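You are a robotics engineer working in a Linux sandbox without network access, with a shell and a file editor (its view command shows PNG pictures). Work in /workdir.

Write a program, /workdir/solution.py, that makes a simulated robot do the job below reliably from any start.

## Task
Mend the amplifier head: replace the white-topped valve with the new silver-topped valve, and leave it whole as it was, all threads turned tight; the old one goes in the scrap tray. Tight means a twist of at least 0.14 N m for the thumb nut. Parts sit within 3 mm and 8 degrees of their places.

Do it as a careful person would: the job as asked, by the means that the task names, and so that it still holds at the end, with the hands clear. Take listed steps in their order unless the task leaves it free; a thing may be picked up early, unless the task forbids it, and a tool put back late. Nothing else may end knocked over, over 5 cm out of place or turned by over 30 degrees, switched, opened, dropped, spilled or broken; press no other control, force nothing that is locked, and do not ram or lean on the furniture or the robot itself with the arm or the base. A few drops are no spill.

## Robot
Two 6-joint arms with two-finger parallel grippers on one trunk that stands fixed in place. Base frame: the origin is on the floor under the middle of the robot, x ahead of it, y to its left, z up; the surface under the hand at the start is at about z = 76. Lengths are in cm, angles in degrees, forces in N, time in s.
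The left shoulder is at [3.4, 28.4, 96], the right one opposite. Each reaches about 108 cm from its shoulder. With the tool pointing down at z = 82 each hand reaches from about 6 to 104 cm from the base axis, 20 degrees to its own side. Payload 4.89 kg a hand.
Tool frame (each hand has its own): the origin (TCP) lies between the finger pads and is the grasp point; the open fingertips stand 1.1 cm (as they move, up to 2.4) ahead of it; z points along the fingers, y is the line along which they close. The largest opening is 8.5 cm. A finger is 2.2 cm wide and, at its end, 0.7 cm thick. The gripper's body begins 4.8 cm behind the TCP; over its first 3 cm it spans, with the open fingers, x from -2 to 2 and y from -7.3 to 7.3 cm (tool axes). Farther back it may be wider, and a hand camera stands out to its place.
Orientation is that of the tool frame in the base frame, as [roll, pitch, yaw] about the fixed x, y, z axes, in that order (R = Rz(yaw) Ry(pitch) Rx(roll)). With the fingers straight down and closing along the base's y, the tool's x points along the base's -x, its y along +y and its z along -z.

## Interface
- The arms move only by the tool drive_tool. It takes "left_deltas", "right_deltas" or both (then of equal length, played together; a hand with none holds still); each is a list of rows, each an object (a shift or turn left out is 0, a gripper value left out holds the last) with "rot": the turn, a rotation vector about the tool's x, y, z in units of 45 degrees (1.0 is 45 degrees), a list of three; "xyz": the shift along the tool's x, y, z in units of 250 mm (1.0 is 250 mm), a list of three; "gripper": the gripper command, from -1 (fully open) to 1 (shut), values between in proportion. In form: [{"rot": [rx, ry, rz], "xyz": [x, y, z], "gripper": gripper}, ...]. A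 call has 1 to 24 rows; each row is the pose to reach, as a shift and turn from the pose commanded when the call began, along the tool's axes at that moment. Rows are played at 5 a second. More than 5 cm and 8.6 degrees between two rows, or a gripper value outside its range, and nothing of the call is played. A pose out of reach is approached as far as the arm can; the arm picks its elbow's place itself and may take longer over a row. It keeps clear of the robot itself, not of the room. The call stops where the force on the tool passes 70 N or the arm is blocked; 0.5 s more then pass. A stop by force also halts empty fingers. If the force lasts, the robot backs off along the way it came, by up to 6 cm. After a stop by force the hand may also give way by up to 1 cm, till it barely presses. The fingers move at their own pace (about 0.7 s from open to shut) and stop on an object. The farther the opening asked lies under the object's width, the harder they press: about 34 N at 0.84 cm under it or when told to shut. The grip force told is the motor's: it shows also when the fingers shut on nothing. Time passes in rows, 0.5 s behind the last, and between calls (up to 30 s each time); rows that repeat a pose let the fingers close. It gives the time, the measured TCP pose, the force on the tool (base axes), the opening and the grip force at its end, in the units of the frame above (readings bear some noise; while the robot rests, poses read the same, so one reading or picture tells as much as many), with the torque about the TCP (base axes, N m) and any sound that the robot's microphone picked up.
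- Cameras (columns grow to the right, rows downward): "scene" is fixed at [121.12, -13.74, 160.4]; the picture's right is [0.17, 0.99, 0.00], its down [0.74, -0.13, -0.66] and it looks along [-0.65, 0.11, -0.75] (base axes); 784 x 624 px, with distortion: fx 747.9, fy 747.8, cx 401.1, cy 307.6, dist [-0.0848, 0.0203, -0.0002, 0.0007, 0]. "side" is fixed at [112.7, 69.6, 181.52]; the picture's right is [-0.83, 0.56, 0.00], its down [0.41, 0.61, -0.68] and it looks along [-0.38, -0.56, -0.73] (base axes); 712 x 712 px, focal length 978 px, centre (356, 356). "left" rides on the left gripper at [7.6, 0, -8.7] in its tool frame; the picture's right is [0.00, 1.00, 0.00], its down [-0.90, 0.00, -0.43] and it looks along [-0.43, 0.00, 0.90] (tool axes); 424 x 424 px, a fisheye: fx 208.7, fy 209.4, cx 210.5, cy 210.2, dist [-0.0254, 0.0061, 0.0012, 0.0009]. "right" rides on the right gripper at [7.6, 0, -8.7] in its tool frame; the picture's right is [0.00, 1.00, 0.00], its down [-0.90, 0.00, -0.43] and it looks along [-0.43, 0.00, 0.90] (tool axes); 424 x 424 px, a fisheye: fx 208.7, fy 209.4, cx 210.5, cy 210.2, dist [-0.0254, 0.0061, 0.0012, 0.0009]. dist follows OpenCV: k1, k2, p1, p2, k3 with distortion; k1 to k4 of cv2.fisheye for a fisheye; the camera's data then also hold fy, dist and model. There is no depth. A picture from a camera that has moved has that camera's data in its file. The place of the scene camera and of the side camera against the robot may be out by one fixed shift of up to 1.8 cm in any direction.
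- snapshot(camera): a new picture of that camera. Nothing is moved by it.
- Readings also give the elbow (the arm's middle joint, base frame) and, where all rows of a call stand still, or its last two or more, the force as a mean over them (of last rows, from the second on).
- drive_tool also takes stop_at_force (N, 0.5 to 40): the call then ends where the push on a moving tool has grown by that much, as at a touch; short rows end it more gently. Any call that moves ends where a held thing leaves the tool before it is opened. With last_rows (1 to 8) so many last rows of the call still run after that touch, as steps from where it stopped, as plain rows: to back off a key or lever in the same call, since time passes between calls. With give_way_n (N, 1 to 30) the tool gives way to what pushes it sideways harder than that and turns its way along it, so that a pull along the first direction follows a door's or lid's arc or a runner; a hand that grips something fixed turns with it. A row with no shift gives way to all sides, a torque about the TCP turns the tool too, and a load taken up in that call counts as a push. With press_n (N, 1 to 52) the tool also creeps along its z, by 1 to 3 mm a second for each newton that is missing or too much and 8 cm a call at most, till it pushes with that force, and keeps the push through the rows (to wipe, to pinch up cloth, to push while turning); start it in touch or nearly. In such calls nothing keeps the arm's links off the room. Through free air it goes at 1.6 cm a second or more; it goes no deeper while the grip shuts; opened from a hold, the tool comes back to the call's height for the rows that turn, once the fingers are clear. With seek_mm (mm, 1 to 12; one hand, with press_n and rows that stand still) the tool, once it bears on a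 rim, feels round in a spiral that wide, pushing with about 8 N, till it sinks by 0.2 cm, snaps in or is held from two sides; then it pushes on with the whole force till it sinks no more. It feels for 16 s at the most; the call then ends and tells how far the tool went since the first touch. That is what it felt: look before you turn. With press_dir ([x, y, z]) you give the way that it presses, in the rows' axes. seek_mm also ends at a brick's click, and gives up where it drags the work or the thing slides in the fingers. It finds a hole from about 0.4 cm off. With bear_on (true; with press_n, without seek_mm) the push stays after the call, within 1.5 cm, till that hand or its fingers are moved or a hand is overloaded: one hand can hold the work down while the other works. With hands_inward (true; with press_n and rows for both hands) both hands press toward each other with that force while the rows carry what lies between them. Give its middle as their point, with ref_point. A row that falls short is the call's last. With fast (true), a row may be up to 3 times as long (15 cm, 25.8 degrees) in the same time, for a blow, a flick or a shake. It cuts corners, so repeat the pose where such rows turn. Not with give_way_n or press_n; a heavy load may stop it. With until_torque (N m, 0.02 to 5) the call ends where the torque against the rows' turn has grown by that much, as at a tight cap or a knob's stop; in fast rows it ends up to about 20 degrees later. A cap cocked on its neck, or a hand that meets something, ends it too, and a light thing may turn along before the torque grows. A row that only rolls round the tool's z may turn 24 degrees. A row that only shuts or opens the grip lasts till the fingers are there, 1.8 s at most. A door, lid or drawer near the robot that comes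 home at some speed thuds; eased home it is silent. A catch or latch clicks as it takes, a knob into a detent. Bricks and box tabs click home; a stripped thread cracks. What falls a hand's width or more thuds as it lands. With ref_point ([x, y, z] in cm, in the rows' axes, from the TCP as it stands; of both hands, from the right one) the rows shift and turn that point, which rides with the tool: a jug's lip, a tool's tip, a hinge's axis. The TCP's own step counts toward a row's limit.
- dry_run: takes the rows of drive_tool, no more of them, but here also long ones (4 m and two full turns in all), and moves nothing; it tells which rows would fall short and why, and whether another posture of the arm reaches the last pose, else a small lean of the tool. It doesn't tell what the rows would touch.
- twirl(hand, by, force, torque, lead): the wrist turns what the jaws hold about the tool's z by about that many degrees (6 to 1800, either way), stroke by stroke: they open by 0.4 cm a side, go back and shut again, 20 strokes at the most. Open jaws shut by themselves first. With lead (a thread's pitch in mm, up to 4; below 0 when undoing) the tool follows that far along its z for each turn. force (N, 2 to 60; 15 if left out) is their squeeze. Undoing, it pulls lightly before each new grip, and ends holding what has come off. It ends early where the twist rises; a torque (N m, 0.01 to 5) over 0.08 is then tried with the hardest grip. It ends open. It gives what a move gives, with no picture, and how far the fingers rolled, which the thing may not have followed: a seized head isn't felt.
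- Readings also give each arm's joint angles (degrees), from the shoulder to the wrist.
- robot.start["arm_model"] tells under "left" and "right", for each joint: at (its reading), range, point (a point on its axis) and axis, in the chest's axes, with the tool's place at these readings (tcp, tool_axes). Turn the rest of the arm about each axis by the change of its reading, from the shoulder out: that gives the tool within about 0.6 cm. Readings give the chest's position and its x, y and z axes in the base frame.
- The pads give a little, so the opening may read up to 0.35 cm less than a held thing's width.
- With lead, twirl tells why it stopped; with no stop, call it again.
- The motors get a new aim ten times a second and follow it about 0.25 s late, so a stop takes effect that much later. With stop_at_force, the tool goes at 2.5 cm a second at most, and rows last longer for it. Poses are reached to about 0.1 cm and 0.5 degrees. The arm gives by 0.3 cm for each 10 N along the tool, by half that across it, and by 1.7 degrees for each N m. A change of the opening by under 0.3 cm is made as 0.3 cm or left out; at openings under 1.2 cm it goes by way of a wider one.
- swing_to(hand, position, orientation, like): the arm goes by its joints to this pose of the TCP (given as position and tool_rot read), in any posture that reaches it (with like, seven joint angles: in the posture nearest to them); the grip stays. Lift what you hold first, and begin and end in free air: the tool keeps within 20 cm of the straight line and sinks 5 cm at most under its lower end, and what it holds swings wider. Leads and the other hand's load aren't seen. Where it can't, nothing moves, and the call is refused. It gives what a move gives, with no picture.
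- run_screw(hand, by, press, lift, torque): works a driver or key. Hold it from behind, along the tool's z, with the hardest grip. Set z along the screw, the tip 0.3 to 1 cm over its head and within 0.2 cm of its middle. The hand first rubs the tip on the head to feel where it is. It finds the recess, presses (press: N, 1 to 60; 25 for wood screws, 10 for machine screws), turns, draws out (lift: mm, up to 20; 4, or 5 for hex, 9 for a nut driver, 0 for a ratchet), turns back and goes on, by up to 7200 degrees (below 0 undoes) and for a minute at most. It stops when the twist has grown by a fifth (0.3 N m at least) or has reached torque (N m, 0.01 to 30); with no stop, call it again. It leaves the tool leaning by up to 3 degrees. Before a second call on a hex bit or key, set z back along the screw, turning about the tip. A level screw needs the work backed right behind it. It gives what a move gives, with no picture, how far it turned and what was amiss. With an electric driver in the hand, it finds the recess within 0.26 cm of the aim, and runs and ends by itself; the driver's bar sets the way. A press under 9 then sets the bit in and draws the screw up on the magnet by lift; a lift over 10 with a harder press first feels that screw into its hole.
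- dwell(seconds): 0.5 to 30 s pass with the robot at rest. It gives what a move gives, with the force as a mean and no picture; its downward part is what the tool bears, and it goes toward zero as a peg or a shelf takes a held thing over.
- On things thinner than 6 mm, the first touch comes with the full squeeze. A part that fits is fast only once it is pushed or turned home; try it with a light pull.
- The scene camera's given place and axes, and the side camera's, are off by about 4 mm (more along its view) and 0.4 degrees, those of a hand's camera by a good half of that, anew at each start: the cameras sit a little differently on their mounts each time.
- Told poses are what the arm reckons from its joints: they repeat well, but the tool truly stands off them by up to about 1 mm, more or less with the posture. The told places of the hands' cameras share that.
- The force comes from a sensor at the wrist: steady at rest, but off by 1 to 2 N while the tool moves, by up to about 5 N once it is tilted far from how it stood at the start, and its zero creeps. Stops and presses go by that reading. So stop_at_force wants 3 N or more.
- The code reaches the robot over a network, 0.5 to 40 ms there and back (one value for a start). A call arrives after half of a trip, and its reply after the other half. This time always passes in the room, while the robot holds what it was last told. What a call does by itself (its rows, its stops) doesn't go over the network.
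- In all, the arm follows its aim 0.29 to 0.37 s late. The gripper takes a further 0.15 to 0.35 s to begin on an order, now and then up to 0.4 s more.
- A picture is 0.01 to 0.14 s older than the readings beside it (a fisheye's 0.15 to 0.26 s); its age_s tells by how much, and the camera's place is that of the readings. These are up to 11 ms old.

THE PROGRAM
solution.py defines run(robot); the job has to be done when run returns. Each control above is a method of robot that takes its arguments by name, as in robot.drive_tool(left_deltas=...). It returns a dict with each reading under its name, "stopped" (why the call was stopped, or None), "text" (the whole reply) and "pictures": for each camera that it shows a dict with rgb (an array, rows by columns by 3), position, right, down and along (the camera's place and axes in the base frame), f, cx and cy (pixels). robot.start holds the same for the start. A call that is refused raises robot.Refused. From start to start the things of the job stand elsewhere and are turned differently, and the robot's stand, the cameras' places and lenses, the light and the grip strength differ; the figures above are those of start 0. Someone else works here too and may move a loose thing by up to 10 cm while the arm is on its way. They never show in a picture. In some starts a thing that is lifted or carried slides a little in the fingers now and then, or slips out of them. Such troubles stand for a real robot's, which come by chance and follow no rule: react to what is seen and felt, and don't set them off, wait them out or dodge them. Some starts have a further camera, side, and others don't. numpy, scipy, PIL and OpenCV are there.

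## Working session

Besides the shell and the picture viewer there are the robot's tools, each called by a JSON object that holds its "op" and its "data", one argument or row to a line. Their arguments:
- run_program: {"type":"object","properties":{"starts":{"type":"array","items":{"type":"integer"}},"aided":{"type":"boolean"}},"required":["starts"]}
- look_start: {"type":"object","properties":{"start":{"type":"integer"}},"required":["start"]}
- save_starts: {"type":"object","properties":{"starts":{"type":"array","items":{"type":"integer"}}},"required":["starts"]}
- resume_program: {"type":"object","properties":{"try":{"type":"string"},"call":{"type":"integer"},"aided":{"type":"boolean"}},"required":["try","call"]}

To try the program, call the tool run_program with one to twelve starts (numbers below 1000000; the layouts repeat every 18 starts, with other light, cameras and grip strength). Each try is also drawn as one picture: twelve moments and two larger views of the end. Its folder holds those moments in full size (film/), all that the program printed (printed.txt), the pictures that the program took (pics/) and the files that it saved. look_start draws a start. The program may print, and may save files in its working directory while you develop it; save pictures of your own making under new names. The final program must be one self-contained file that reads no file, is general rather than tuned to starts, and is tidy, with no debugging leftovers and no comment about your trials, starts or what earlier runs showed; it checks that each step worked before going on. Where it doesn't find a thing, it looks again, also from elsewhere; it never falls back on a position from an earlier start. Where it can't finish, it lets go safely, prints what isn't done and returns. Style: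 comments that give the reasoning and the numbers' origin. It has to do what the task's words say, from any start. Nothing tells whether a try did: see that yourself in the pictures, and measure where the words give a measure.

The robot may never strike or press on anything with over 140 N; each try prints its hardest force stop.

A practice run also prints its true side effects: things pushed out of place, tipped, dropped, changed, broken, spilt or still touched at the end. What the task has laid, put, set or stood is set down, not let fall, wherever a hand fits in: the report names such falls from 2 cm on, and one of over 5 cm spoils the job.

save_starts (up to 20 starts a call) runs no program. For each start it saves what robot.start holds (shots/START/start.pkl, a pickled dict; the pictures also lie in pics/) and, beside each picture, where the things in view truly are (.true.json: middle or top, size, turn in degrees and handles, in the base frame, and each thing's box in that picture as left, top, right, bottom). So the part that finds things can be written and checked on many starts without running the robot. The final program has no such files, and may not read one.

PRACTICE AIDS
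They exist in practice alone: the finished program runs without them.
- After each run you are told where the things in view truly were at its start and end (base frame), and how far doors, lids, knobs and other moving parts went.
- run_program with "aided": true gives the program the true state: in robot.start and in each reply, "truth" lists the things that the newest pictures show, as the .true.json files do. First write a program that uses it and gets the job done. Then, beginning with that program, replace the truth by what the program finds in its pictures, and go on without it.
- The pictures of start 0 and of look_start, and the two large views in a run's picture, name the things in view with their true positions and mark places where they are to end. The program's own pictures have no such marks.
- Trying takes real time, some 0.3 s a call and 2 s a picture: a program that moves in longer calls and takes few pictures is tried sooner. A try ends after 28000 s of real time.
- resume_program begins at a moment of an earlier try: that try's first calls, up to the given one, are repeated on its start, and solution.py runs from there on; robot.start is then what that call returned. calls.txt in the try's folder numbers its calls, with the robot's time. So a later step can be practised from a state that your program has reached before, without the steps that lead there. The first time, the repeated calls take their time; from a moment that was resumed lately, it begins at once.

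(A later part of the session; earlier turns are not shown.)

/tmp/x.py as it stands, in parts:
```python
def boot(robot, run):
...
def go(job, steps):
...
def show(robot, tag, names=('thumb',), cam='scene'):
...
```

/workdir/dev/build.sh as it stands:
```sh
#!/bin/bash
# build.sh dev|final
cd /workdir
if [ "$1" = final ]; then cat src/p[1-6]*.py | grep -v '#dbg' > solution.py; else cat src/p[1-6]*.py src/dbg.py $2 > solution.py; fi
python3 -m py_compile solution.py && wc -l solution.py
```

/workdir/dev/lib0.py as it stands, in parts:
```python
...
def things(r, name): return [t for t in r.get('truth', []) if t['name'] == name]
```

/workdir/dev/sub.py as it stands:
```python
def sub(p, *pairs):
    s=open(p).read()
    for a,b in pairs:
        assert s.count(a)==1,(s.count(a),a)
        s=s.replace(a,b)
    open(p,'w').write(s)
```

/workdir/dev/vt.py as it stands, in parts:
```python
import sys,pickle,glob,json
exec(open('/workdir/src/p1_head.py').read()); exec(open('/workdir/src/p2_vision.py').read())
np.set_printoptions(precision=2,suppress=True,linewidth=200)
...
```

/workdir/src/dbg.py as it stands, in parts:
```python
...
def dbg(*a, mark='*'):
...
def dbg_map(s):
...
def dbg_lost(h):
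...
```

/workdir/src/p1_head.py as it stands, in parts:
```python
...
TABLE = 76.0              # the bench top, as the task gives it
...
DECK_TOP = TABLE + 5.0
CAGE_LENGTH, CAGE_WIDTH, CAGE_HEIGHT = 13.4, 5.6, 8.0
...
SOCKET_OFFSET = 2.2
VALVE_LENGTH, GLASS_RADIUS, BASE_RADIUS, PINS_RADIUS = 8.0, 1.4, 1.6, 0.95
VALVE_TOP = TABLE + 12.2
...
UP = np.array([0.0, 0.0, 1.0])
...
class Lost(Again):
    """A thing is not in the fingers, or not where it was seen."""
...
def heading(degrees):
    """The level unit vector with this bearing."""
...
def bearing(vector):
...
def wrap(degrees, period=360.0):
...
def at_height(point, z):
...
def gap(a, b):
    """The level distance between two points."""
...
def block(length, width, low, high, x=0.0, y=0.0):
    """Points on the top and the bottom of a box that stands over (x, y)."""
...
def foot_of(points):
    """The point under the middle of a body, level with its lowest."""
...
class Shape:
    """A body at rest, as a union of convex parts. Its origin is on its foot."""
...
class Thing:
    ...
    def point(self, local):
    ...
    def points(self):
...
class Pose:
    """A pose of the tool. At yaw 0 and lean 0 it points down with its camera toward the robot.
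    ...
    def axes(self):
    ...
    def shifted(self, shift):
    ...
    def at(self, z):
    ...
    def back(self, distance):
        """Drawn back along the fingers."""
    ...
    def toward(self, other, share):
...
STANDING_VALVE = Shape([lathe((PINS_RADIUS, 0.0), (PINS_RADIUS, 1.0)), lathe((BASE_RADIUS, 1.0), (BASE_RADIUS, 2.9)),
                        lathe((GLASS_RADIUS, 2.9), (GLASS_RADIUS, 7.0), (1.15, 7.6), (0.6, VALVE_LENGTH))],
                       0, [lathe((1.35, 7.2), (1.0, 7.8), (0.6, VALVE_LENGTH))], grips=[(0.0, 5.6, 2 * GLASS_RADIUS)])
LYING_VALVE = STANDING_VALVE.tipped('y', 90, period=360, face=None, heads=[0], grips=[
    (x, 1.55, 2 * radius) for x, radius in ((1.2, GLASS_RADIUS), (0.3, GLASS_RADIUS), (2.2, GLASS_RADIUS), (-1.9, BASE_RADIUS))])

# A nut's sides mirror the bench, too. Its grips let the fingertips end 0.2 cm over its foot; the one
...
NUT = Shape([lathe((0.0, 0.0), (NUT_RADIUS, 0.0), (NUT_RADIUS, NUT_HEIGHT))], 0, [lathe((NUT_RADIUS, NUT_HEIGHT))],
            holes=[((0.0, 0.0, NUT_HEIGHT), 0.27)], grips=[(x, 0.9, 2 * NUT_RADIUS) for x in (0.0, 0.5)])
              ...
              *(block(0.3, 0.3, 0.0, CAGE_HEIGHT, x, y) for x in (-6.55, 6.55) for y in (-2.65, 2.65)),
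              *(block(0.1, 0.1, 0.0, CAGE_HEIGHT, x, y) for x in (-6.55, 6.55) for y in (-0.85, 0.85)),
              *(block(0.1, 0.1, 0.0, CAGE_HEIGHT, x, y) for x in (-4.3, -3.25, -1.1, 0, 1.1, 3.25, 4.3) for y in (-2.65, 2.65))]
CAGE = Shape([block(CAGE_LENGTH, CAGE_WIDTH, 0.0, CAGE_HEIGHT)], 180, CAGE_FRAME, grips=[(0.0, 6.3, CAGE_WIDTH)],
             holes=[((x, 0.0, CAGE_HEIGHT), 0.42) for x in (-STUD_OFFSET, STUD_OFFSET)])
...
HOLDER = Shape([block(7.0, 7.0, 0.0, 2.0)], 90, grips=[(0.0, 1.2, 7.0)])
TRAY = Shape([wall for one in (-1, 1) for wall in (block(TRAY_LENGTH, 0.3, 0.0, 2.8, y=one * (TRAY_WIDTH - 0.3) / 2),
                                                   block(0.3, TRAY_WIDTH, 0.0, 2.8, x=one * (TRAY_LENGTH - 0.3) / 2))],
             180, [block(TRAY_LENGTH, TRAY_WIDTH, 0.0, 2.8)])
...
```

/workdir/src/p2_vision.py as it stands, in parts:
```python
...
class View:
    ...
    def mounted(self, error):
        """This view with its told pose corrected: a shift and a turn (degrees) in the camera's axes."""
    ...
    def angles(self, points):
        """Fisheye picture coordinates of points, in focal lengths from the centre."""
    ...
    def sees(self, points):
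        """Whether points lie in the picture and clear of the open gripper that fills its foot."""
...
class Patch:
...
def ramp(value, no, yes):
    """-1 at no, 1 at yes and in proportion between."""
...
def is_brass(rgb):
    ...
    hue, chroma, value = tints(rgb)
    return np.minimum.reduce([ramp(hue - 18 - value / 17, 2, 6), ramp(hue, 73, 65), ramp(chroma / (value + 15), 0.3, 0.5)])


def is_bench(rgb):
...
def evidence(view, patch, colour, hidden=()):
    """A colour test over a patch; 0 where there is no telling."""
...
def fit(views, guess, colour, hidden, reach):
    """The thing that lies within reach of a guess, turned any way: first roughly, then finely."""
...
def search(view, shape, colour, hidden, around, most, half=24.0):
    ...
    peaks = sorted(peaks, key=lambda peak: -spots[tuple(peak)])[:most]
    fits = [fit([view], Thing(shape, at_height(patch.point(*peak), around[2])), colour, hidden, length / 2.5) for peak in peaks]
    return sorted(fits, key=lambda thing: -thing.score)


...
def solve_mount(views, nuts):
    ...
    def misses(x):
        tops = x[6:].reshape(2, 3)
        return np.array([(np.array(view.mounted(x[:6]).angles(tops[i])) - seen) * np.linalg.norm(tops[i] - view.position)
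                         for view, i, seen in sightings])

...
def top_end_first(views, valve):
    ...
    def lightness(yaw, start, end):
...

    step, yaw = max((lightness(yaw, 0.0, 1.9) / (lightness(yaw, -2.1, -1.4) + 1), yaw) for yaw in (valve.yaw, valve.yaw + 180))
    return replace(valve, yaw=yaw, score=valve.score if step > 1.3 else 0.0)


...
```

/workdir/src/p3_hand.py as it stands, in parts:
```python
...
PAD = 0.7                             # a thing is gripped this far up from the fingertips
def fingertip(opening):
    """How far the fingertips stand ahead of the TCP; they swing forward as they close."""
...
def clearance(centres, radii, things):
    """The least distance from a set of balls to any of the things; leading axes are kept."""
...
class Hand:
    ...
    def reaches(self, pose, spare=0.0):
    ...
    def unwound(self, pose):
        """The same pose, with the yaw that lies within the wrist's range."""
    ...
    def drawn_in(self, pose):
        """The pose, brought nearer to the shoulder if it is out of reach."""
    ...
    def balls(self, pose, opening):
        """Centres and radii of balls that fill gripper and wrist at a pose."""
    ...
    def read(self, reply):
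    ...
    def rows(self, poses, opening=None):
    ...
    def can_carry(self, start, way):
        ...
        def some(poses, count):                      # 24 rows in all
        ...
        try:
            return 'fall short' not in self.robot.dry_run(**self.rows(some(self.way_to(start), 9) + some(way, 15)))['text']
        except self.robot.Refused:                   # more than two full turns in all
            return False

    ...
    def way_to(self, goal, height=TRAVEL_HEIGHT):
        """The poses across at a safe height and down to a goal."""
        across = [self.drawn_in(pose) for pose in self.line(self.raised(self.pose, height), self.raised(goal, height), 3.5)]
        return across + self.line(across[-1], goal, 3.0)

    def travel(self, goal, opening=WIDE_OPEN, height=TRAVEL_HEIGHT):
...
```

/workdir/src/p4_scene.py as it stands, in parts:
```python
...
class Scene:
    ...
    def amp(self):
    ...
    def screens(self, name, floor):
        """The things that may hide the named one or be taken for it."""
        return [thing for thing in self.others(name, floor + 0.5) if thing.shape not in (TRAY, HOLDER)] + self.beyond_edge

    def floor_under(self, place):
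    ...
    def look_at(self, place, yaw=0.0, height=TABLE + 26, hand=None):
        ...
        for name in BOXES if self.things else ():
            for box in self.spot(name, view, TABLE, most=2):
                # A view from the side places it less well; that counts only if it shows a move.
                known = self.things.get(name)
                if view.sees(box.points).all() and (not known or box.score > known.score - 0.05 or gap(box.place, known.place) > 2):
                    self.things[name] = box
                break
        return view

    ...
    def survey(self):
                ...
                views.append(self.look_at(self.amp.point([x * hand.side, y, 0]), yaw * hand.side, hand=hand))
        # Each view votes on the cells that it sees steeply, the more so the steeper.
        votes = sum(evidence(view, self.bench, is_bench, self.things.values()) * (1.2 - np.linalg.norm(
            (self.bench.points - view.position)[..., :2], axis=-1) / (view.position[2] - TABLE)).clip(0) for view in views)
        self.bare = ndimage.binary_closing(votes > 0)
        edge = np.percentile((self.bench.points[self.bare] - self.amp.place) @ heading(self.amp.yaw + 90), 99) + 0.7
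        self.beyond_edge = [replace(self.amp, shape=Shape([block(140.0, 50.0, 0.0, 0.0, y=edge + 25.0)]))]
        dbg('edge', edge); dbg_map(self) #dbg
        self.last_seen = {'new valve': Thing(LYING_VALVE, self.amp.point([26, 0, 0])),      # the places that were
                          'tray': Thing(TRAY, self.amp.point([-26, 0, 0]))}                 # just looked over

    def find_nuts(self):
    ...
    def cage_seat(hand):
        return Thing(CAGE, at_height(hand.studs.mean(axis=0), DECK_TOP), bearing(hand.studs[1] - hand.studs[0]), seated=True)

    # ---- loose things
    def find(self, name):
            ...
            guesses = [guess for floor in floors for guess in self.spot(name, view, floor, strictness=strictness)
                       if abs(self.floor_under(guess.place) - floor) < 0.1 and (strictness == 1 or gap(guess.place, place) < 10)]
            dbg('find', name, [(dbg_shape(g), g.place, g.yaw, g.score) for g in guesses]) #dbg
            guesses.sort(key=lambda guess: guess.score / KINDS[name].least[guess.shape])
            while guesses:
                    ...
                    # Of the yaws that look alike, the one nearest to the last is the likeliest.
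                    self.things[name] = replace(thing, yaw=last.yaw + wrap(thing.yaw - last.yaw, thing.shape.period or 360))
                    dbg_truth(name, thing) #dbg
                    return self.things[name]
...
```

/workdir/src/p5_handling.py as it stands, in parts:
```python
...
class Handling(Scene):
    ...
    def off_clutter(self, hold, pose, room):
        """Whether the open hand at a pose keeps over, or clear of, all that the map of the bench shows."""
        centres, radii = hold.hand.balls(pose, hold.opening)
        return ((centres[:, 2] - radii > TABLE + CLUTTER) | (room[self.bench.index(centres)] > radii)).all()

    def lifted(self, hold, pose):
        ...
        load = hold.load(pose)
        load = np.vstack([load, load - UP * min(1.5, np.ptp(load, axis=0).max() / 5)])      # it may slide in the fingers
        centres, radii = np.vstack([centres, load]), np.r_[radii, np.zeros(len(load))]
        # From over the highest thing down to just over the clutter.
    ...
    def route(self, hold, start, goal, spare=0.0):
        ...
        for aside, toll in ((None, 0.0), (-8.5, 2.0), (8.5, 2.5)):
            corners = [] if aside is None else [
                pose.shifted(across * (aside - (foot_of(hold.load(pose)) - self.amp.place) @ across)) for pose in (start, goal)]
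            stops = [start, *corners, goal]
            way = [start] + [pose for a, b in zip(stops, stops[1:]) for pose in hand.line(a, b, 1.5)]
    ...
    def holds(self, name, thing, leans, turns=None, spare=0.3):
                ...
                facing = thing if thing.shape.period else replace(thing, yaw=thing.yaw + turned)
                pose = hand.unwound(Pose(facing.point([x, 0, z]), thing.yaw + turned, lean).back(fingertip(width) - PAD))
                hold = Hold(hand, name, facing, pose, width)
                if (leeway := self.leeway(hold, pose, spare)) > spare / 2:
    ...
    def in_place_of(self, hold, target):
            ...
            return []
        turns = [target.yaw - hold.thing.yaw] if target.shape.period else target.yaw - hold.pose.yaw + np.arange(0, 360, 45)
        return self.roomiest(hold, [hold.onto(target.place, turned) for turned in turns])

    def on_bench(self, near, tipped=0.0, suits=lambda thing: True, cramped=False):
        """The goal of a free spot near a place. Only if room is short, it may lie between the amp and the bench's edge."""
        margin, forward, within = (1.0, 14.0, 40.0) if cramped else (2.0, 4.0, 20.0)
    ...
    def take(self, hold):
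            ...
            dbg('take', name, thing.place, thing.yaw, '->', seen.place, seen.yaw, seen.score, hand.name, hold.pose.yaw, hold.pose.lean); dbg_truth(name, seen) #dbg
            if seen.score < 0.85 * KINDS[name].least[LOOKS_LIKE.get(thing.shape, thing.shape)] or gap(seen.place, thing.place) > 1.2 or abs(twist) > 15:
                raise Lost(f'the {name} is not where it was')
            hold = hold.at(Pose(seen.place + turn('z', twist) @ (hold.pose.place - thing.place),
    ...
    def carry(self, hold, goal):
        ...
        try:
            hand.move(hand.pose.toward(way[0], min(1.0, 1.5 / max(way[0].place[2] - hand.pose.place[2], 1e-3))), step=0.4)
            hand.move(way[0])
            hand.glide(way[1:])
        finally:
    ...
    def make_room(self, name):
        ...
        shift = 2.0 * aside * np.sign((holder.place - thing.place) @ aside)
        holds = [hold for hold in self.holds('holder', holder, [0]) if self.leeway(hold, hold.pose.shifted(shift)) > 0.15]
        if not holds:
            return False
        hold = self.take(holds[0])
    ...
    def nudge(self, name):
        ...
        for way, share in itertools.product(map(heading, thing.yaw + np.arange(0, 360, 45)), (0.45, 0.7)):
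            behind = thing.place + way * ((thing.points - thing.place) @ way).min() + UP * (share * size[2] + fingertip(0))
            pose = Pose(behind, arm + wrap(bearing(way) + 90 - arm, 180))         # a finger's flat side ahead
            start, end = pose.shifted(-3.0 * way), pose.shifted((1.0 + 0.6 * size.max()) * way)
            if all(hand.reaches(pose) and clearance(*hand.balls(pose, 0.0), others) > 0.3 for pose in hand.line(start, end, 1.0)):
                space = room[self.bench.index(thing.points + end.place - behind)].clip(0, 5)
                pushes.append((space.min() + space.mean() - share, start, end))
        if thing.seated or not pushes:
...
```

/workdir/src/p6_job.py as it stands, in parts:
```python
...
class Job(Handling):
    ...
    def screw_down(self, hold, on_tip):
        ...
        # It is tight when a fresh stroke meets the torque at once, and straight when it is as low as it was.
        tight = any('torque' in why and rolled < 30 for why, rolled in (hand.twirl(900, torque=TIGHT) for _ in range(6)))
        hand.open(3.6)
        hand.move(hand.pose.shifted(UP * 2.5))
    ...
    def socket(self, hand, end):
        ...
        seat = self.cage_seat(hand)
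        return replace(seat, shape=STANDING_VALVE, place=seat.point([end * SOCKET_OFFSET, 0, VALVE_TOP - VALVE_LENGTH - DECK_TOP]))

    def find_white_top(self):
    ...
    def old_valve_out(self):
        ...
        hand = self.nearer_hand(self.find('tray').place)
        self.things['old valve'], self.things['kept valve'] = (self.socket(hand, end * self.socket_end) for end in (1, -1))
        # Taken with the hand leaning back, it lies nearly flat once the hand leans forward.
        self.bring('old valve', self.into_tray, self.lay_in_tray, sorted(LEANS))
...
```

```bash
cd /workdir; python3 - <<'E'
exec(open('dev/sub.py').read())
sub('src/p1_head.py',
("""    (x, 1.55, 2 * radius) for x, radius in ((1.2, GLASS_RADIUS), (0.3, GLASS_RADIUS), (2.2, GLASS_RADIUS), (-1.9, BASE_RADIUS))])
""", """    *((x, 1.55, 2 * GLASS_RADIUS) for x in (1.2, 0.3, 2.2)), (-1.9, 1.55, 2 * BASE_RADIUS)])
"""),
("""              *(block(0.1, 0.1, 0.0, CAGE_HEIGHT, x, y) for x in (-4.3, -3.25, -1.1, 0, 1.1, 3.25, 4.3) for y in (-2.65, 2.65))]
""", """              *(block(0.1, 0.1, 0.0, CAGE_HEIGHT, x, y)
                for x in (-4.3, -3.25, -1.1, 0, 1.1, 3.25, 4.3) for y in (-2.65, 2.65))]
"""))
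sub('src/p2_vision.py',
("""    return np.minimum.reduce([ramp(hue - 18 - value / 17, 2, 6), ramp(hue, 73, 65), ramp(chroma / (value + 15), 0.3, 0.5)])
""", """    return np.minimum.reduce([ramp(hue - 18 - value / 17, 2, 6), ramp(hue, 73, 65),
                              ramp(chroma / (value + 15), 0.3, 0.5)])
"""),
("""    fits = [fit([view], Thing(shape, at_height(patch.point(*peak), around[2])), colour, hidden, length / 2.5) for peak in peaks]
    return sorted(fits, key=lambda thing: -thing.score)
""", """    guesses = [Thing(shape, at_height(patch.point(*peak), around[2])) for peak in peaks]
    return sorted((fit([view], guess, colour, hidden, length / 2.5) for guess in guesses), key=lambda thing: -thing.score)
"""),
("""        return np.array([(np.array(view.mounted(x[:6]).angles(tops[i])) - seen) * np.linalg.norm(tops[i] - view.position)
""", """        return np.array([(view.mounted(x[:6]).angles(tops[i]) - seen) * np.linalg.norm(tops[i] - view.position)
"""),
("""    step, yaw = max((lightness(yaw, 0.0, 1.9) / (lightness(yaw, -2.1, -1.4) + 1), yaw) for yaw in (valve.yaw, valve.yaw + 180))
""", """    step, yaw = max((lightness(yaw, 0.0, 1.9) / (lightness(yaw, -2.1, -1.4) + 1), yaw)
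                    for yaw in (valve.yaw, valve.yaw + 180))
"""))
sub('src/p3_hand.py',
("""        try:
            return 'fall short' not in self.robot.dry_run(**self.rows(some(self.way_to(start), 9) + some(way, 15)))['text']
""", """        rows = self.rows(some(self.way_to(start), 9) + some(way, 15))
        try:
            return 'fall short' not in self.robot.dry_run(**rows)['text']
"""),
("""        across = [self.drawn_in(pose) for pose in self.line(self.raised(self.pose, height), self.raised(goal, height), 3.5)]
        return across + self.line(across[-1], goal, 3.0)
""", """        straight = self.line(self.raised(self.pose, height), self.raised(goal, height), 3.5)
        across = [self.drawn_in(pose) for pose in straight]
        return across + self.line(across[-1], goal, 3.0)
"""))
sub('src/p4_scene.py',
("""        return [thing for thing in self.others(name, floor + 0.5) if thing.shape not in (TRAY, HOLDER)] + self.beyond_edge
""", """        things = [thing for thing in self.others(name, floor + 0.5) if thing.shape not in (TRAY, HOLDER)]
        return things + self.beyond_edge
"""),
("""            for box in self.spot(name, view, TABLE, most=2):
                # A view from the side places it less well; that counts only if it shows a move.
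                known = self.things.get(name)
                if view.sees(box.points).all() and (not known or box.score > known.score - 0.05 or gap(box.place, known.place) > 2):
                    self.things[name] = box
                break
""", """            box, known = next(iter(self.spot(name, view, TABLE, most=2)), None), self.things.get(name)
            if box and view.sees(box.points).all():
                # A view from the side places it less well; that counts only if it shows a move.
                if not known or box.score > known.score - 0.05 or gap(box.place, known.place) > 2:
                    self.things[name] = box
"""),
("""        # Each view votes on the cells that it sees steeply, the more so the steeper.
        votes = sum(evidence(view, self.bench, is_bench, self.things.values()) * (1.2 - np.linalg.norm(
            (self.bench.points - view.position)[..., :2], axis=-1) / (view.position[2] - TABLE)).clip(0) for view in views)
        self.bare = ndimage.binary_closing(votes > 0)
        edge = np.percentile((self.bench.points[self.bare] - self.amp.place) @ heading(self.amp.yaw + 90), 99) + 0.7
        self.beyond_edge = [replace(self.amp, shape=Shape([block(140.0, 50.0, 0.0, 0.0, y=edge + 25.0)]))]
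        dbg('edge', edge); dbg_map(self) #dbg
        self.last_seen = {'new valve': Thing(LYING_VALVE, self.amp.point([26, 0, 0])),      # the places that were
                          'tray': Thing(TRAY, self.amp.point([-26, 0, 0]))}                 # just looked over
""", """        self.map_bench(views)
        # The search for these begins beside the amp, at the places that were just looked over.
        self.last_seen = {'new valve': Thing(LYING_VALVE, self.amp.point([26, 0, 0])),
                          'tray': Thing(TRAY, self.amp.point([-26, 0, 0]))}

    def map_bench(self, views):
        \"\"\"Each view votes on the cells that it sees steeply, the more so the steeper.\"\"\"
        votes = 0.0
        for view in views:
            slope = np.linalg.norm((self.bench.points - view.position)[..., :2], axis=-1) / (view.position[2] - TABLE)
            votes += evidence(view, self.bench, is_bench, self.things.values()) * (1.2 - slope).clip(0)
        self.bare = ndimage.binary_closing(votes > 0)
        edge = np.percentile((self.bench.points[self.bare] - self.amp.place) @ heading(self.amp.yaw + 90), 99) + 0.7
        self.beyond_edge = [replace(self.amp, shape=Shape([block(140.0, 50.0, 0.0, 0.0, y=edge + 25.0)]))]
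        dbg('edge', edge); dbg_map(self) #dbg
"""),
("""        return Thing(CAGE, at_height(hand.studs.mean(axis=0), DECK_TOP), bearing(hand.studs[1] - hand.studs[0]), seated=True)
""", """        right, left = hand.studs
        return Thing(CAGE, at_height((right + left) / 2, DECK_TOP), bearing(left - right), seated=True)
"""),
("""                       if abs(self.floor_under(guess.place) - floor) < 0.1 and (strictness == 1 or gap(guess.place, place) < 10)]
""", """                       if abs(self.floor_under(guess.place) - floor) < 0.1
                       and (strictness == 1 or gap(guess.place, place) < 10)]
"""),
("""                    self.things[name] = replace(thing, yaw=last.yaw + wrap(thing.yaw - last.yaw, thing.shape.period or 360))
""", """                    turned = wrap(thing.yaw - last.yaw, thing.shape.period or 360)
                    self.things[name] = replace(thing, yaw=last.yaw + turned)
"""))
sub('src/p5_handling.py',
("""        \"\"\"Whether the open hand at a pose keeps over, or clear of, all that the map of the bench shows.\"\"\"
        centres, radii = hold.hand.balls(pose, hold.opening)
        return""", """        \"\"\"Whether the open hand, on its way in to a pose, keeps over or beside all that is on the bench.\"\"\"
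        centres, radii = hold.hand.balls(pose, hold.opening)
        centres, radii = np.vstack([centres - back * pose.axes[:, 2] for back in (0, 1.5, 3)]), np.tile(radii, 3)
        return"""),
("""        load = np.vstack([load, load - UP * min(1.5, np.ptp(load, axis=0).max() / 5)])      # it may slide in the fingers
""", """        slide = min(1.5, np.ptp(load, axis=0).max() / 5)         # how far it may sink in the fingers
        load = np.vstack([load, load - UP * slide])
"""),
("""            corners = [] if aside is None else [
                pose.shifted(across * (aside - (foot_of(hold.load(pose)) - self.amp.place) @ across)) for pose in (start, goal)]
""", """            corners = [pose.shifted(across * (aside - (foot_of(hold.load(pose)) - self.amp.place) @ across))
                       for pose in (start, goal) if aside is not None]
"""),
("""                pose = hand.unwound(Pose(facing.point([x, 0, z]), thing.yaw + turned, lean).back(fingertip(width) - PAD))
""", """                pads = Pose(facing.point([x, 0, z]), thing.yaw + turned, lean)
                pose = hand.unwound(pads.back(fingertip(width) - PAD))
"""),
("""        turns = [target.yaw - hold.thing.yaw] if target.shape.period else target.yaw - hold.pose.yaw + np.arange(0, 360, 45)
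        return""", """        if target.shape.period:
            turns = [target.yaw - hold.thing.yaw]
        else:
            turns = target.yaw - hold.pose.yaw + np.arange(0, 360, 45)
        return"""),
("""The goal of a free spot near a place. Only if room is short, it may lie between the amp and the bench's edge.""",
 """The goal of a free spot near a place; between the amp and the bench's edge only if room is short."""),
("""            if seen.score < 0.85 * KINDS[name].least[LOOKS_LIKE.get(thing.shape, thing.shape)] or gap(seen.place, thing.place) > 1.2 or abs(twist) > 15:
""", """            least = 0.85 * KINDS[name].least[LOOKS_LIKE.get(thing.shape, thing.shape)]     # the fingers shade it
            if seen.score < least or gap(seen.place, thing.place) > 1.2 or abs(twist) > 15:
"""),
("""        try:
            hand.move(hand.pose.toward(way[0], min(1.0, 1.5 / max(way[0].place[2] - hand.pose.place[2], 1e-3))), step=0.4)
""", """        rise = way[0].place[2] - hand.pose.place[2]
        try:
            hand.move(hand.pose.toward(way[0], 1.5 / max(rise, 1.5)), step=0.4)       # slowly out of its seat
"""),
("""        holds = [hold for hold in self.holds('holder', holder, [0]) if self.leeway(hold, hold.pose.shifted(shift)) > 0.15]
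""", """        holds = [hold for hold in self.holds('holder', holder, [0])
                 if self.leeway(hold, hold.pose.shifted(shift)) > 0.15]
"""),
("""            behind = thing.place + way * ((thing.points - thing.place) @ way).min() + UP * (share * size[2] + fingertip(0))
""", """            rear = ((thing.points - thing.place) @ way).min()
            behind = thing.place + way * rear + UP * (share * size[2] + fingertip(0))
"""),
("""            if all(hand.reaches(pose) and clearance(*hand.balls(pose, 0.0), others) > 0.3 for pose in hand.line(start, end, 1.0)):
""", """            if all(hand.reaches(pose) and clearance(*hand.balls(pose, 0.0), others) > 0.3
                   for pose in hand.line(start, end, 1.0)):
"""))
sub('src/p6_job.py',
("""        tight = any('torque' in why and rolled < 30 for why, rolled in (hand.twirl(900, torque=TIGHT) for _ in range(6)))
""", """        tries = (hand.twirl(900, torque=TIGHT) for _ in range(6))
        tight = any('torque' in why and rolled < 30 for why, rolled in tries)
"""),
("""        return replace(seat, shape=STANDING_VALVE, place=seat.point([end * SOCKET_OFFSET, 0, VALVE_TOP - VALVE_LENGTH - DECK_TOP]))
""", """        foot = at_height(seat.point([end * SOCKET_OFFSET, 0, 0]), VALVE_TOP - VALVE_LENGTH)
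        return replace(seat, shape=STANDING_VALVE, place=foot)
"""),
("""        self.things['old valve'], self.things['kept valve'] = (self.socket(hand, end * self.socket_end) for end in (1, -1))
""", """        self.things['old valve'] = self.socket(hand, self.socket_end)
        self.things['kept valve'] = self.socket(hand, -self.socket_end)
"""))
E
cat src/p[1-6]*.py | grep -v '#dbg' | awk 'length>120 {print length": "$0}'; dev/build.sh dev; cat dev/off.py | head -40; cat /tmp/t.py 2>/dev/null | head -40
```

```text
122:     return sorted((fit([view], guess, colour, hidden, length / 2.5) for guess in guesses), key=lambda thing: -thing.score)
1684 solution.py
import sys,pickle,os
os.chdir('/tmp')
src=''.join(open(f'/workdir/src/{f}').read() for f in sorted(os.listdir('/workdir/src')) if f.startswith('p'))+open('/workdir/src/dbg.py').read()+open('/workdir/dev/pre.py').read()
exec(src)
class Fake:
    Refused=RuntimeError
    def __init__(s,n): s.start=pickle.load(open(f'/workdir/shots/{n}/start.pkl','rb'))
    drive_tool=snapshot=twirl=dwell=dry_run=None
def offline(run): return boot(Fake(int(run.split('start')[1])%18),run)
exec(open('/workdir/dev/off.py').read())
import glob,re
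Hand.can_carry=lambda *a:True
Scene.use=lambda s,h:h
runs={}
for r in sorted(glob.glob('/workdir/runs/02[79]_*')+glob.glob('/workdir/runs/030_*')): runs[int(r.split('start')[1])%18]=r.split('/')[-1]
def d(m): return None if not m else f'{m[0].hand.name[0]} lean {m[0].pose.lean} -> {(m[1].place-job.amp.place)[:2].round()} '
for n in sorted(runs):
    job=offline(runs[n]); t=time.time()
    for h in job.hands:
        tr=job.things[f'{h.name} transformer']; job.things[f'{h.name} nut']=Thing(NUT,at_height(tr.place,tr.top),90)
    job.socket_end=-1
    job.things['old valve'],job.things['kept valve']=(job.socket(job.right,e) for e in (-1,1))
    m=job.plan(job.holds('cage',job.things['cage'],LEANS),job.on_bench(job.amp.point([0,-11,0])))
    out=[d(m)]
    job.things['cage']=m[0].at(m[1]).thing
    m=job.plan(job.holds('cage',job.things['cage'],LEANS),lambda hold: job.in_place_of(hold, job.cage_seat(hold.hand))); out.append(d(m))
    job.things['cage']=job.cage_seat(job.right)
    for h in job.hands:
        name=f'{h.name} nut'; on=Thing(NUT,at_height(h.stud,STUD_TOP))
        m=job.plan(job.holds(name,job.things[name],[0]),lambda hold: job.in_place_of(hold,on) if hold.hand is h else [])
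        out.append(m and round(gap(m[0].pose.place,m[0].thing.place),1))
    print(n,runs[n][:3],job.amp.place[:2].round(),out,round(time.time()-t,1))
```

```bash
cd /workdir; python3 - <<'E'
exec(open('dev/sub.py').read())
sub('src/p2_vision.py',
("""    return sorted((fit([view], guess, colour, hidden, length / 2.5) for guess in guesses), key=lambda thing: -thing.score)
""", """    fits = [fit([view], guess, colour, hidden, length / 2.5) for guess in guesses]
    return sorted(fits, key=lambda thing: -thing.score)
"""))
E
cat dev/pre.py dev/x3.py; python3 /tmp/t.py 2>&1 | tail -18; grep -h "LOST" runs/0[23]*/log.txt | cut -c1-80
```

```text
def boot(robot, run):
    dbg_start(robot)
    if 'arm_model' not in robot.start: robot.start['arm_model']=pickle.load(open('/workdir/shots/0/start.pkl','rb'))['arm_model']
    robot.start.setdefault('chest position',[0,0,96])
    job=Job(robot)
    st=pickle.load(open(f'/workdir/runs/{run}/state.pkl','rb'))
    job.bare=st['bare']
    for k,(s,p,y) in st['things'].items():
        job.things[k]=Thing(TRANSFORMERS[k.split()[0]] if "transformer" in k else globals()[s],p,y,seated=k=="cage")
    for h,(m,s) in zip(job.hands,st['hands']): h.mount,h.studs=m,s
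    rel=(job.bench.points-job.amp.place)@heading(job.amp.yaw+90)
    job.bare&=rel<19
    job.beyond_edge=[replace(job.amp, shape=Shape([block(140.0, 50.0, 0.0, 0.0, y=19.5 + 25.0)]))]
    log=open(f'/workdir/runs/{run}/log.txt').read()
    import re
    nf=[float(x) for x in re.findall(r'nut felt (\S+)',log)]
    job.nut_height=dict(zip((job.left,job.right),nf))
    m=re.search(r'cage felt \((\S+) (\S+)\)',log)
    if m: job.cage_height={job.right:float(m.group(1)),job.left:float(m.group(2))}
    m=re.search(r'white -1=(\S+) 1=(\S+)',log)
    if m: job.socket_end=-1 if float(m.group(1))>float(m.group(2)) else 1
    return job
def go(job, steps):
    try:
        for s in steps: dbg('STEP'); s()
        print('done')
    except Exception as e: dbg_fail(); print('FAIL',repr(e))
    job.stand_back(); dbg_end(job)
def show(robot, tag, names=('thumb',), cam='scene'):
    robot.snapshot(camera=cam)
    print(tag,[(t['name'][:7],np.array(t['centre']),t['yaw'],t['tilt']) for t in _D['truth'] if t['name'].startswith(names)])
def run(robot):
    lx=robot.start['left_position']
    if lx[0]>85:
        job=boot(robot,'030_start19')
        for h in job.hands:
            tr=job.things[f'{h.name} transformer']; job.things[f'{h.name} nut']=Thing(NUT,at_height(tr.place,tr.top),90)
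        for n in ('new valve','kept valve'): job.things[n]=job.socket_of(n,job.left)
        job.things.pop('cage'); job.last_seen['cage']=Thing(CAGE,np.array([92,23.9,84.]),119.3)
        job.left.held_width=5.6
        go(job,[lambda: job.forget('cage'), job.cage_on])
    else:
        job=boot(robot,'030_start21')
        for n in ('new valve','kept valve'): job.things[n]=job.socket_of(n,job.left)
        tr=job.things['right transformer']; job.things['right nut']=Thing(NUT,at_height(tr.place,tr.top),90)
        job.last_seen['tray']=Thing(TRAY, job.amp.point([-26, 0, 0]))
        go(job,[lambda: job.nut_on(job.right)])
    show(robot,'end',('thumb','valve c'))
0 027 [73. -0.] ['r lean 0 -> [ 16. -10.] ', 'r lean 0 -> [-0.  0.] ', 0.0, 0.0] 1.0
1 030 [83.  5.] ['l lean 0 -> [ 9. 19.] ', 'l lean 0 -> [ 0. -0.] ', 0.0, 0.0] 1.2
2 029 [78. -5.] ['r lean 0 -> [ 12. -13.] ', 'r lean 0 -> [-0.  0.] ', 0.0, 0.0] 1.0
3 030 [68. -5.] ['l lean 0 -> [15. 10.] ', 'l lean 0 -> [-0.  0.] ', 0.0, 0.0] 1.5
4 030 [53. -0.] ['r lean 0 -> [16.  6.] ', 'l lean 0 -> [0. 0.] ', 0.0, 0.0] 0.9
5 030 [73. -0.] ['r lean 0 -> [ 11. -13.] ', 'r lean 0 -> [-0. -0.] ', 0.0, 0.0] 1.0
6 030 [63. -0.] ['r lean 0 -> [17.  6.] ', 'l lean 0 -> [-0. -0.] ', 0.0, 0.0] 0.9
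7 029 [63.  0.] ['l lean 0 -> [15.  9.] ', 'l lean 0 -> [ 0. -0.] ', 0.0, 0.0] 0.8
8 027 [78. -5.] ['r lean 0 -> [ 12. -13.] ', 'r lean 0 -> [0. 0.] ', 0.0, 0.0] 1.0
9 030 [78. -5.] ['l lean 8 -> [12. 13.] ', 'l lean 8 -> [0. 0.] ', 0.0, 0.0] 2.3
10 029 [78.  5.] ['l lean 0 -> [14. 14.] ', 'l lean 0 -> [-0.  0.] ', 0.0, 0.0] 1.1
11 030 [84. -5.] ['l lean 24 -> [13. 13.] ', 'l lean 24 -> [0. 1.] ', 0.0, 0.0] 3.3
12 030 [68. 10.] ['l lean 0 -> [16.  6.] ', 'l lean 0 -> [ 0. -0.] ', 0.0, 0.0] 0.8
13 029 [68.  5.] ['l lean 0 -> [15.  7.] ', 'l lean 0 -> [0. 0.] ', 0.0, 0.0] 0.8
14 030 [83.  0.] ['l lean 24 -> [13. 11.] ', 'l lean 24 -> [-0.  1.] ', 0.0, 0.0] 3.7
15 030 [74. -5.] ['l lean 0 -> [12. 13.] ', 'l lean 0 -> [-0. -0.] ', 0.0, 0.0] 1.6
16 030 [74. -5.] ['l lean 0 -> [12. 11.] ', 'l lean 0 -> [0. 0.] ', 0.0, 0.0] 1.6
17 029 [64. -5.] ['r lean 0 -> [16.  7.] ', 'l lean 0 -> [ 0. -0.] ', 0.0, 0.0] 0.9
*323 [681] LOST left [63.5  -0.08 98.64] 0.51
*247 [566] LOST left [68.34 49.06 83.09] 0.00
*106 [225] LOST left [63.49  5.35 93.77] 0.00
*240 [502] LOST left [70.99 15.47 82.87] 2.35
*621 [1212] LOST right [ 88.87 -31.81  82.9 ] 0.00
*297 [632] LOST left [92.   23.9  91.17] 3.04
*162 [373] LOST right [ 69.6  -14.67  91.1 ] 0.00
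*320 [693] LOST right [ 92.13 -22.71  90.73] 3.57
*436 [966] LOST right [ 74.73 -10.14  91.71] 0.00
*527 [1120] LOST right [ 82.91 -13.55  80.05] 0.00
*365 [752] LOST left [79.74 15.02 90.23] 0.00
```

```bash
cd /workdir; for s in 38 39 42 43 44 49; do grep -h "STEP put the old\|STEP push the new\|carry cage.*84\|carry cage" runs/034_start$s/log.txt | head -3 | cut -c1-130; done; sed -n 195,200p runs/034_start38/calls.txt | cut -c1-120; ls runs/033_start19
```

```text
*188 [398] carry cage left [78.57 -4.79 88.49] -> [90.42  7.65 83.49] 119.91 8.00 lowest max 92.70 13
*197 [415] STEP put the old valve in the scrap tray
*234 [483] STEP push the new valve home
*189 [438] carry cage left [68.52 -5.   88.5 ] -> [83.   4.5 83.5] -90.10 0.00 lowest max 92.70 14
*198 [454] STEP put the old valve in the scrap tray
*235 [519] STEP push the new valve home
*189 [431] carry cage left [63.52 -0.01 88.5 ] -> [78.5  9.  83.5] -90.00 0.00 lowest max 92.70 14
*198 [448] STEP put the old valve in the scrap tray
*235 [512] STEP push the new valve home
*189 [415] carry cage right [63.44 -0.04 88.5 ] -> [78.5  6.  83.5] 29.97 0.00 lowest max 92.70 13
*198 [431] STEP put the old valve in the scrap tray
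*234 [491] STEP push the new valve home
*189 [429] carry cage right [78.51 -5.02 88.5 ] -> [ 89.  -19.5  83.5] 60.01 0.00 lowest max 92.70 14
*198 [446] STEP put the old valve in the scrap tray
*234 [503] STEP push the new valve home
*189 [412] carry cage left [68.52  4.95 88.5 ] -> [84.5 10.5 83.5] -150.01 0.00 lowest max 92.70 13
*198 [428] STEP put the old valve in the scrap tray
*235 [491] STEP push the new valve home
195 412.6 s drive_tool
196 414.2 s drive_tool
197 415.2 s drive_tool
198 416.4 s drive_tool
199 420.8 s drive_tool
200 424.9 s drive_tool
calls.txt
film
film.png
log.txt
pics
printed.txt
solution.py
```

```bash
cd /workdir; cat > dev/x4.py <<'E'
SCN = {415: ('034_start38', 'A', [90.42, 7.65], 119.9), 454: ('034_start39', 'B', [83, 4.5], -90), 448: ('034_start42', 'C', [78.5, 9], -90),
       431: ('034_start43', 'D', [78.5, 6], 30), 446: ('034_start44', 'E', [89, -19.5], 60), 428: ('034_start49', 'F', [84.5, 10.5], -150)}
def run(robot):
    t = robot.start['time_s']
    r, scn, cp, cy = SCN[min(SCN, key=lambda k: abs(k - t))]
    print(t, r, scn)
    job = boot(robot, r)
    for h in job.hands:
        tr = job.things[f'{h.name} transformer']; job.things[f'{h.name} nut'] = Thing(NUT, at_height(tr.place, tr.top), 90)
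    job.things['cage'] = Thing(CAGE, at_height(cp, TABLE), cy)
    job.things['old valve'], job.things['kept valve'] = (job.socket(job.right, e) for e in (-1, 1))
    job.last_seen = {'new valve': Thing(LYING_VALVE, job.amp.point([26, 0, 0])), 'tray': Thing(TRAY, job.amp.point([-26, 0, 0]))}
    real = Handling.carry; st = {'done': False}
    def carry(self, hold, goal):
        who = 'new valve' if scn in 'EF' else 'old valve'
        if hold.name == who and not st['done'] and (who == 'old valve' or goal.place[2] > 86):
            st['done'] = True
            if scn == 'D':
                self.things['tray'] = replace(self.things['tray'], place=self.things['tray'].place + np.array([-6, -5, 0]))
                goal2 = self.into_tray(hold)[0]
                real(self, hold, goal2); st['goal'] = goal2
                return
            hand = hold.hand
            self.things.pop(hold.name, None)
            way = self.route(hold, hand.pose, goal)
            if scn == 'A': hand.move(hand.pose.shifted(UP * 1.5), step=0.4)
            else:
                hand.move(hand.pose.shifted(UP * 1.5), step=0.4); hand.move(way[0])
                if scn == 'C': hand.glide(way[1:4])
                if scn == 'E': hand.glide(way[1:])
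                if scn == 'F': hand.glide(way[1:-3])
            self.last_seen[hold.name] = hold.at(hand.pose).thing
            w = hand.held_width
            hand.open(w + 0.6); hand.play([hand.pose] * 5); hand.play([hand.pose] * 2, 0.0); hand.held_width = w
            dbg_lost(hand)
            raise Lost('forced')
        return real(self, hold, goal)
    Handling.carry = carry
    steps = [job.old_valve_out]
    if scn in 'EF': steps = [lambda: job.find('new valve'), job.old_valve_out, lambda: job.valve_in('new valve')]
    go(job, steps)
    show(robot, 'end', ('white', 'silver', 'scrap'))
E
cat dev/pre.py dev/x4.py > /tmp/x.py; dev/build.sh dev /tmp/x.py
```

```text
1759 solution.py
```

{"op": "resume_program", "data": {
  "try": "034_start38",
  "call": 197,
  "aided": true
}}

```text
start 38: the program crashed; ended at 2091 s after 724 calls; force stops 0; side effects: none; picture: runs/035_start38/film.png
truly, at the start (base frame, cm): valve cage middle [78.5, -5.0, 85.0], turned -90.0 degrees; silver-topped valve middle [78.5, -2.8, 84.2], turned -90.0 degrees; silver-topped valve middle [73.7, 17.5, 77.5], turned -52.0 degrees; thumb nut middle [78.5, 0.4, 89.5], turned -90.0 degrees; thumb nut middle [78.5, -10.4, 89.5], turned -90.0 degrees; white-topped valve middle [78.5, -7.2, 84.2], turned -90.0 degrees; scrap top [79.1, -32.6, 76.4], turned -128.0 degrees; scrap tray middle [79.1, -32.6, 77.4], turned -128.0 degrees; amp head middle [77.8, -5.0, 83.1], turned -90.0 degrees; valve holder middle [67.4, 20.8, 77.0], turned -76.0 degrees
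truly, at the end (base frame, cm): valve cage middle [90.4, 7.5, 80.0], turned -60.0 degrees; silver-topped valve middle [78.5, -2.8, 84.2], turned -90.0 degrees; silver-topped valve middle [73.7, 17.5, 77.5], turned -52.0 degrees; thumb nut middle [79.8, 5.2, 86.7], turned -113.0 degrees; thumb nut middle [79.8, -15.2, 85.7], turned -157.0 degrees; white-topped valve middle [78.5, -7.2, 84.3], turned -89.0 degrees; scrap top [79.1, -32.6, 76.4], turned -128.0 degrees
truly, parts that move: polisher switch turns from -24 (shut) to 24 (open) degrees: -24 at the start, -24 to -24 on the way, -24 at the end
415.2 034_start38 A
FAIL Trouble('the old valve lies where the fingers do not fit')
Traceback (most recent call last):
  File "solution.py", line 1759, in run
    show(robot, 'end', ('white', 'silver', 'scrap'))
    ~~~~^^^^^^^^^^^^^^^^^^^^^^^^^^^^^^^^^^^^^^^^^^^^
  File "solution.py", line 1717, in show
    print(tag,[(t['name'][:7],np.array(t['centre']),t['yaw'],t['tilt']) for t in _D['truth'] if t['name'].startswith(names)])
                                       ~^^^^^^^^^^
KeyError: 'centre'
```

{"op": "resume_program", "data": {
  "try": "034_start39",
  "call": 198,
  "aided": true
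}}

```text
start 39: the program crashed; ended at 828 s after 173 calls; force stops 0; side effects: none; picture: runs/036_start39/film.png
truly, at the start (base frame, cm): valve cage middle [68.5, -5.0, 85.0], turned -90.0 degrees; silver-topped valve middle [68.5, -2.8, 84.2], turned -90.0 degrees; silver-topped valve middle [69.5, 27.1, 77.6], turned 137.0 degrees; thumb nut middle [68.5, 0.4, 89.5], turned -90.0 degrees; thumb nut middle [68.5, -10.4, 89.5], turned -90.0 degrees; white-topped valve middle [68.5, -7.2, 84.2], turned -90.0 degrees; scrap top [71.0, -32.5, 76.4], turned -73.0 degrees; scrap tray middle [71.0, -32.5, 77.4], turned -73.0 degrees; amp head middle [67.8, -5.0, 83.1], turned -90.0 degrees; valve holder middle [69.0, 18.5, 77.0], turned -90.0 degrees; cross screwdriver middle [85.0, -31.0, 77.5], turned -82.0 degrees
truly, at the end (base frame, cm): valve cage middle [83.0, 4.4, 80.0], turned -90.0 degrees; silver-topped valve middle [68.5, -2.8, 84.2], turned -90.0 degrees; silver-topped valve middle [69.5, 27.1, 77.6], turned 137.0 degrees; thumb nut middle [69.8, 5.1, 86.7], turned -37.0 degrees; thumb nut middle [69.8, -15.2, 85.7], turned -23.0 degrees; white-topped valve middle [82.7, -3.8, 77.6], turned -93.0 degrees; scrap top [71.0, -32.5, 76.4], turned -73.0 degrees; scrap tray middle [71.0, -32.5, 77.4], turned -73.0 degrees
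truly, parts that move: polisher switch turns from -24 (shut) to 24 (open) degrees: -24 at the start, -24 to -24 on the way, -24 at the end
453.6 034_start39 B
FAIL Trouble('the old valve lies where the fingers do not fit')
Traceback (most recent call last):
  File "solution.py", line 1759, in run
    show(robot, 'end', ('white', 'silver', 'scrap'))
    ~~~~^^^^^^^^^^^^^^^^^^^^^^^^^^^^^^^^^^^^^^^^^^^^
  File "solution.py", line 1717, in show
    print(tag,[(t['name'][:7],np.array(t['centre']),t['yaw'],t['tilt']) for t in _D['truth'] if t['name'].startswith(names)])
                                       ~^^^^^^^^^^
KeyError: 'centre'
```

{"op": "resume_program", "data": {
  "try": "034_start42",
  "call": 198,
  "aided": true
}}

```text
start 42: the program crashed; ended at 1302 s after 373 calls; force stops 0; side effects: none; picture: runs/037_start42/film.png
truly, at the start (base frame, cm): valve cage middle [63.5, 0.0, 85.0], turned -90.0 degrees; silver-topped valve middle [63.5, 2.2, 84.2], turned -90.0 degrees; silver-topped valve middle [70.0, 29.0, 77.6], turned -145.0 degrees; thumb nut middle [63.5, 5.4, 89.5], turned -90.0 degrees; thumb nut middle [63.5, -5.4, 89.5], turned -90.0 degrees; white-topped valve middle [63.5, -2.2, 84.2], turned -90.0 degrees; scrap top [55.8, -26.4, 76.4], turned -74.0 degrees; scrap tray middle [55.8, -26.4, 77.4], turned -74.0 degrees; cross screwdriver middle [80.0, -26.0, 77.5], turned -82.0 degrees; valve holder middle [64.0, 23.5, 77.0], turned -90.0 degrees; flat screwdriver middle [85.5, -26.0, 77.5], turned -86.0 degrees; amp head middle [62.8, 0.0, 83.1], turned -90.0 degrees
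truly, at the end (base frame, cm): valve cage middle [78.6, 9.0, 80.0], turned -90.0 degrees; silver-topped valve middle [63.5, 2.2, 84.2], turned -90.0 degrees; silver-topped valve middle [70.0, 29.0, 77.6], turned -145.0 degrees; thumb nut middle [64.8, 10.1, 86.7], turned -36.0 degrees; thumb nut middle [64.8, -10.2, 85.7], turned -58.0 degrees; white-topped valve middle [55.9, -26.5, 77.9], turned 54.0 degrees; scrap top [55.8, -26.4, 76.4], turned -74.0 degrees; scrap tray middle [55.8, -26.4, 77.4], turned -74.0 degrees; valve holder middle [64.0, 23.5, 77.0], turned -90.0 degrees
truly, parts that move: polisher switch turns from -24 (shut) to 24 (open) degrees: -24 at the start, -24 to -24 on the way, -24 at the end
448.0 034_start42 C
done
Traceback (most recent call last):
  File "solution.py", line 1759, in run
    show(robot, 'end', ('white', 'silver', 'scrap'))
    ~~~~^^^^^^^^^^^^^^^^^^^^^^^^^^^^^^^^^^^^^^^^^^^^
  File "solution.py", line 1717, in show
    print(tag,[(t['name'][:7],np.array(t['centre']),t['yaw'],t['tilt']) for t in _D['truth'] if t['name'].startswith(names)])
                                       ~^^^^^^^^^^
KeyError: 'centre'
```

{"op": "resume_program", "data": {
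  "try": "034_start43",
  "call": 198,
  "aided": true
}}

```text
start 43: the program crashed; ended at 500 s after 43 calls; force stops 0; side effects: none; picture: runs/038_start43/film.png
truly, at the start (base frame, cm): valve cage middle [63.5, 0.0, 85.0], turned -90.0 degrees; silver-topped valve middle [63.5, 2.2, 84.2], turned -90.0 degrees; silver-topped valve middle [53.4, 23.0, 77.5], turned 172.0 degrees; thumb nut middle [63.5, 5.4, 89.5], turned -90.0 degrees; thumb nut middle [63.5, -5.4, 89.5], turned -90.0 degrees; white-topped valve middle [63.5, -2.2, 84.2], turned -90.0 degrees; scrap top [69.6, -28.9, 76.4], turned -87.0 degrees; scrap tray middle [69.6, -28.9, 77.4], turned -87.0 degrees; valve holder middle [59.8, 26.5, 77.0], turned -95.0 degrees; amp head middle [62.8, 0.0, 83.1], turned -90.0 degrees; cross screwdriver middle [80.0, -26.0, 77.5], turned -82.0 degrees; flat screwdriver middle [85.5, -26.0, 77.5], turned -86.0 degrees
truly, at the end (base frame, cm): valve cage middle [78.6, 6.0, 80.0], turned -150.0 degrees; silver-topped valve middle [63.5, 2.2, 84.2], turned -90.0 degrees; silver-topped valve middle [53.4, 23.0, 77.5], turned 172.0 degrees; thumb nut middle [64.8, 10.1, 86.7], turned -23.0 degrees; thumb nut middle [64.8, -10.1, 85.7], turned -158.0 degrees; white-topped valve middle [69.6, -29.2, 78.0], turned -33.0 degrees; scrap top [69.6, -28.9, 76.4], turned -87.0 degrees; valve holder middle [59.8, 26.5, 77.0], turned -95.0 degrees; scrap tray middle [69.6, -28.9, 77.4], turned -87.0 degrees
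431.0 034_start43 D
done
Traceback (most recent call last):
  File "solution.py", line 1759, in run
    show(robot, 'end', ('white', 'silver', 'scrap'))
    ~~~~^^^^^^^^^^^^^^^^^^^^^^^^^^^^^^^^^^^^^^^^^^^^
  File "solution.py", line 1717, in show
    print(tag,[(t['name'][:7],np.array(t['centre']),t['yaw'],t['tilt']) for t in _D['truth'] if t['name'].startswith(names)])
                                       ~^^^^^^^^^^
KeyError: 'centre'
```

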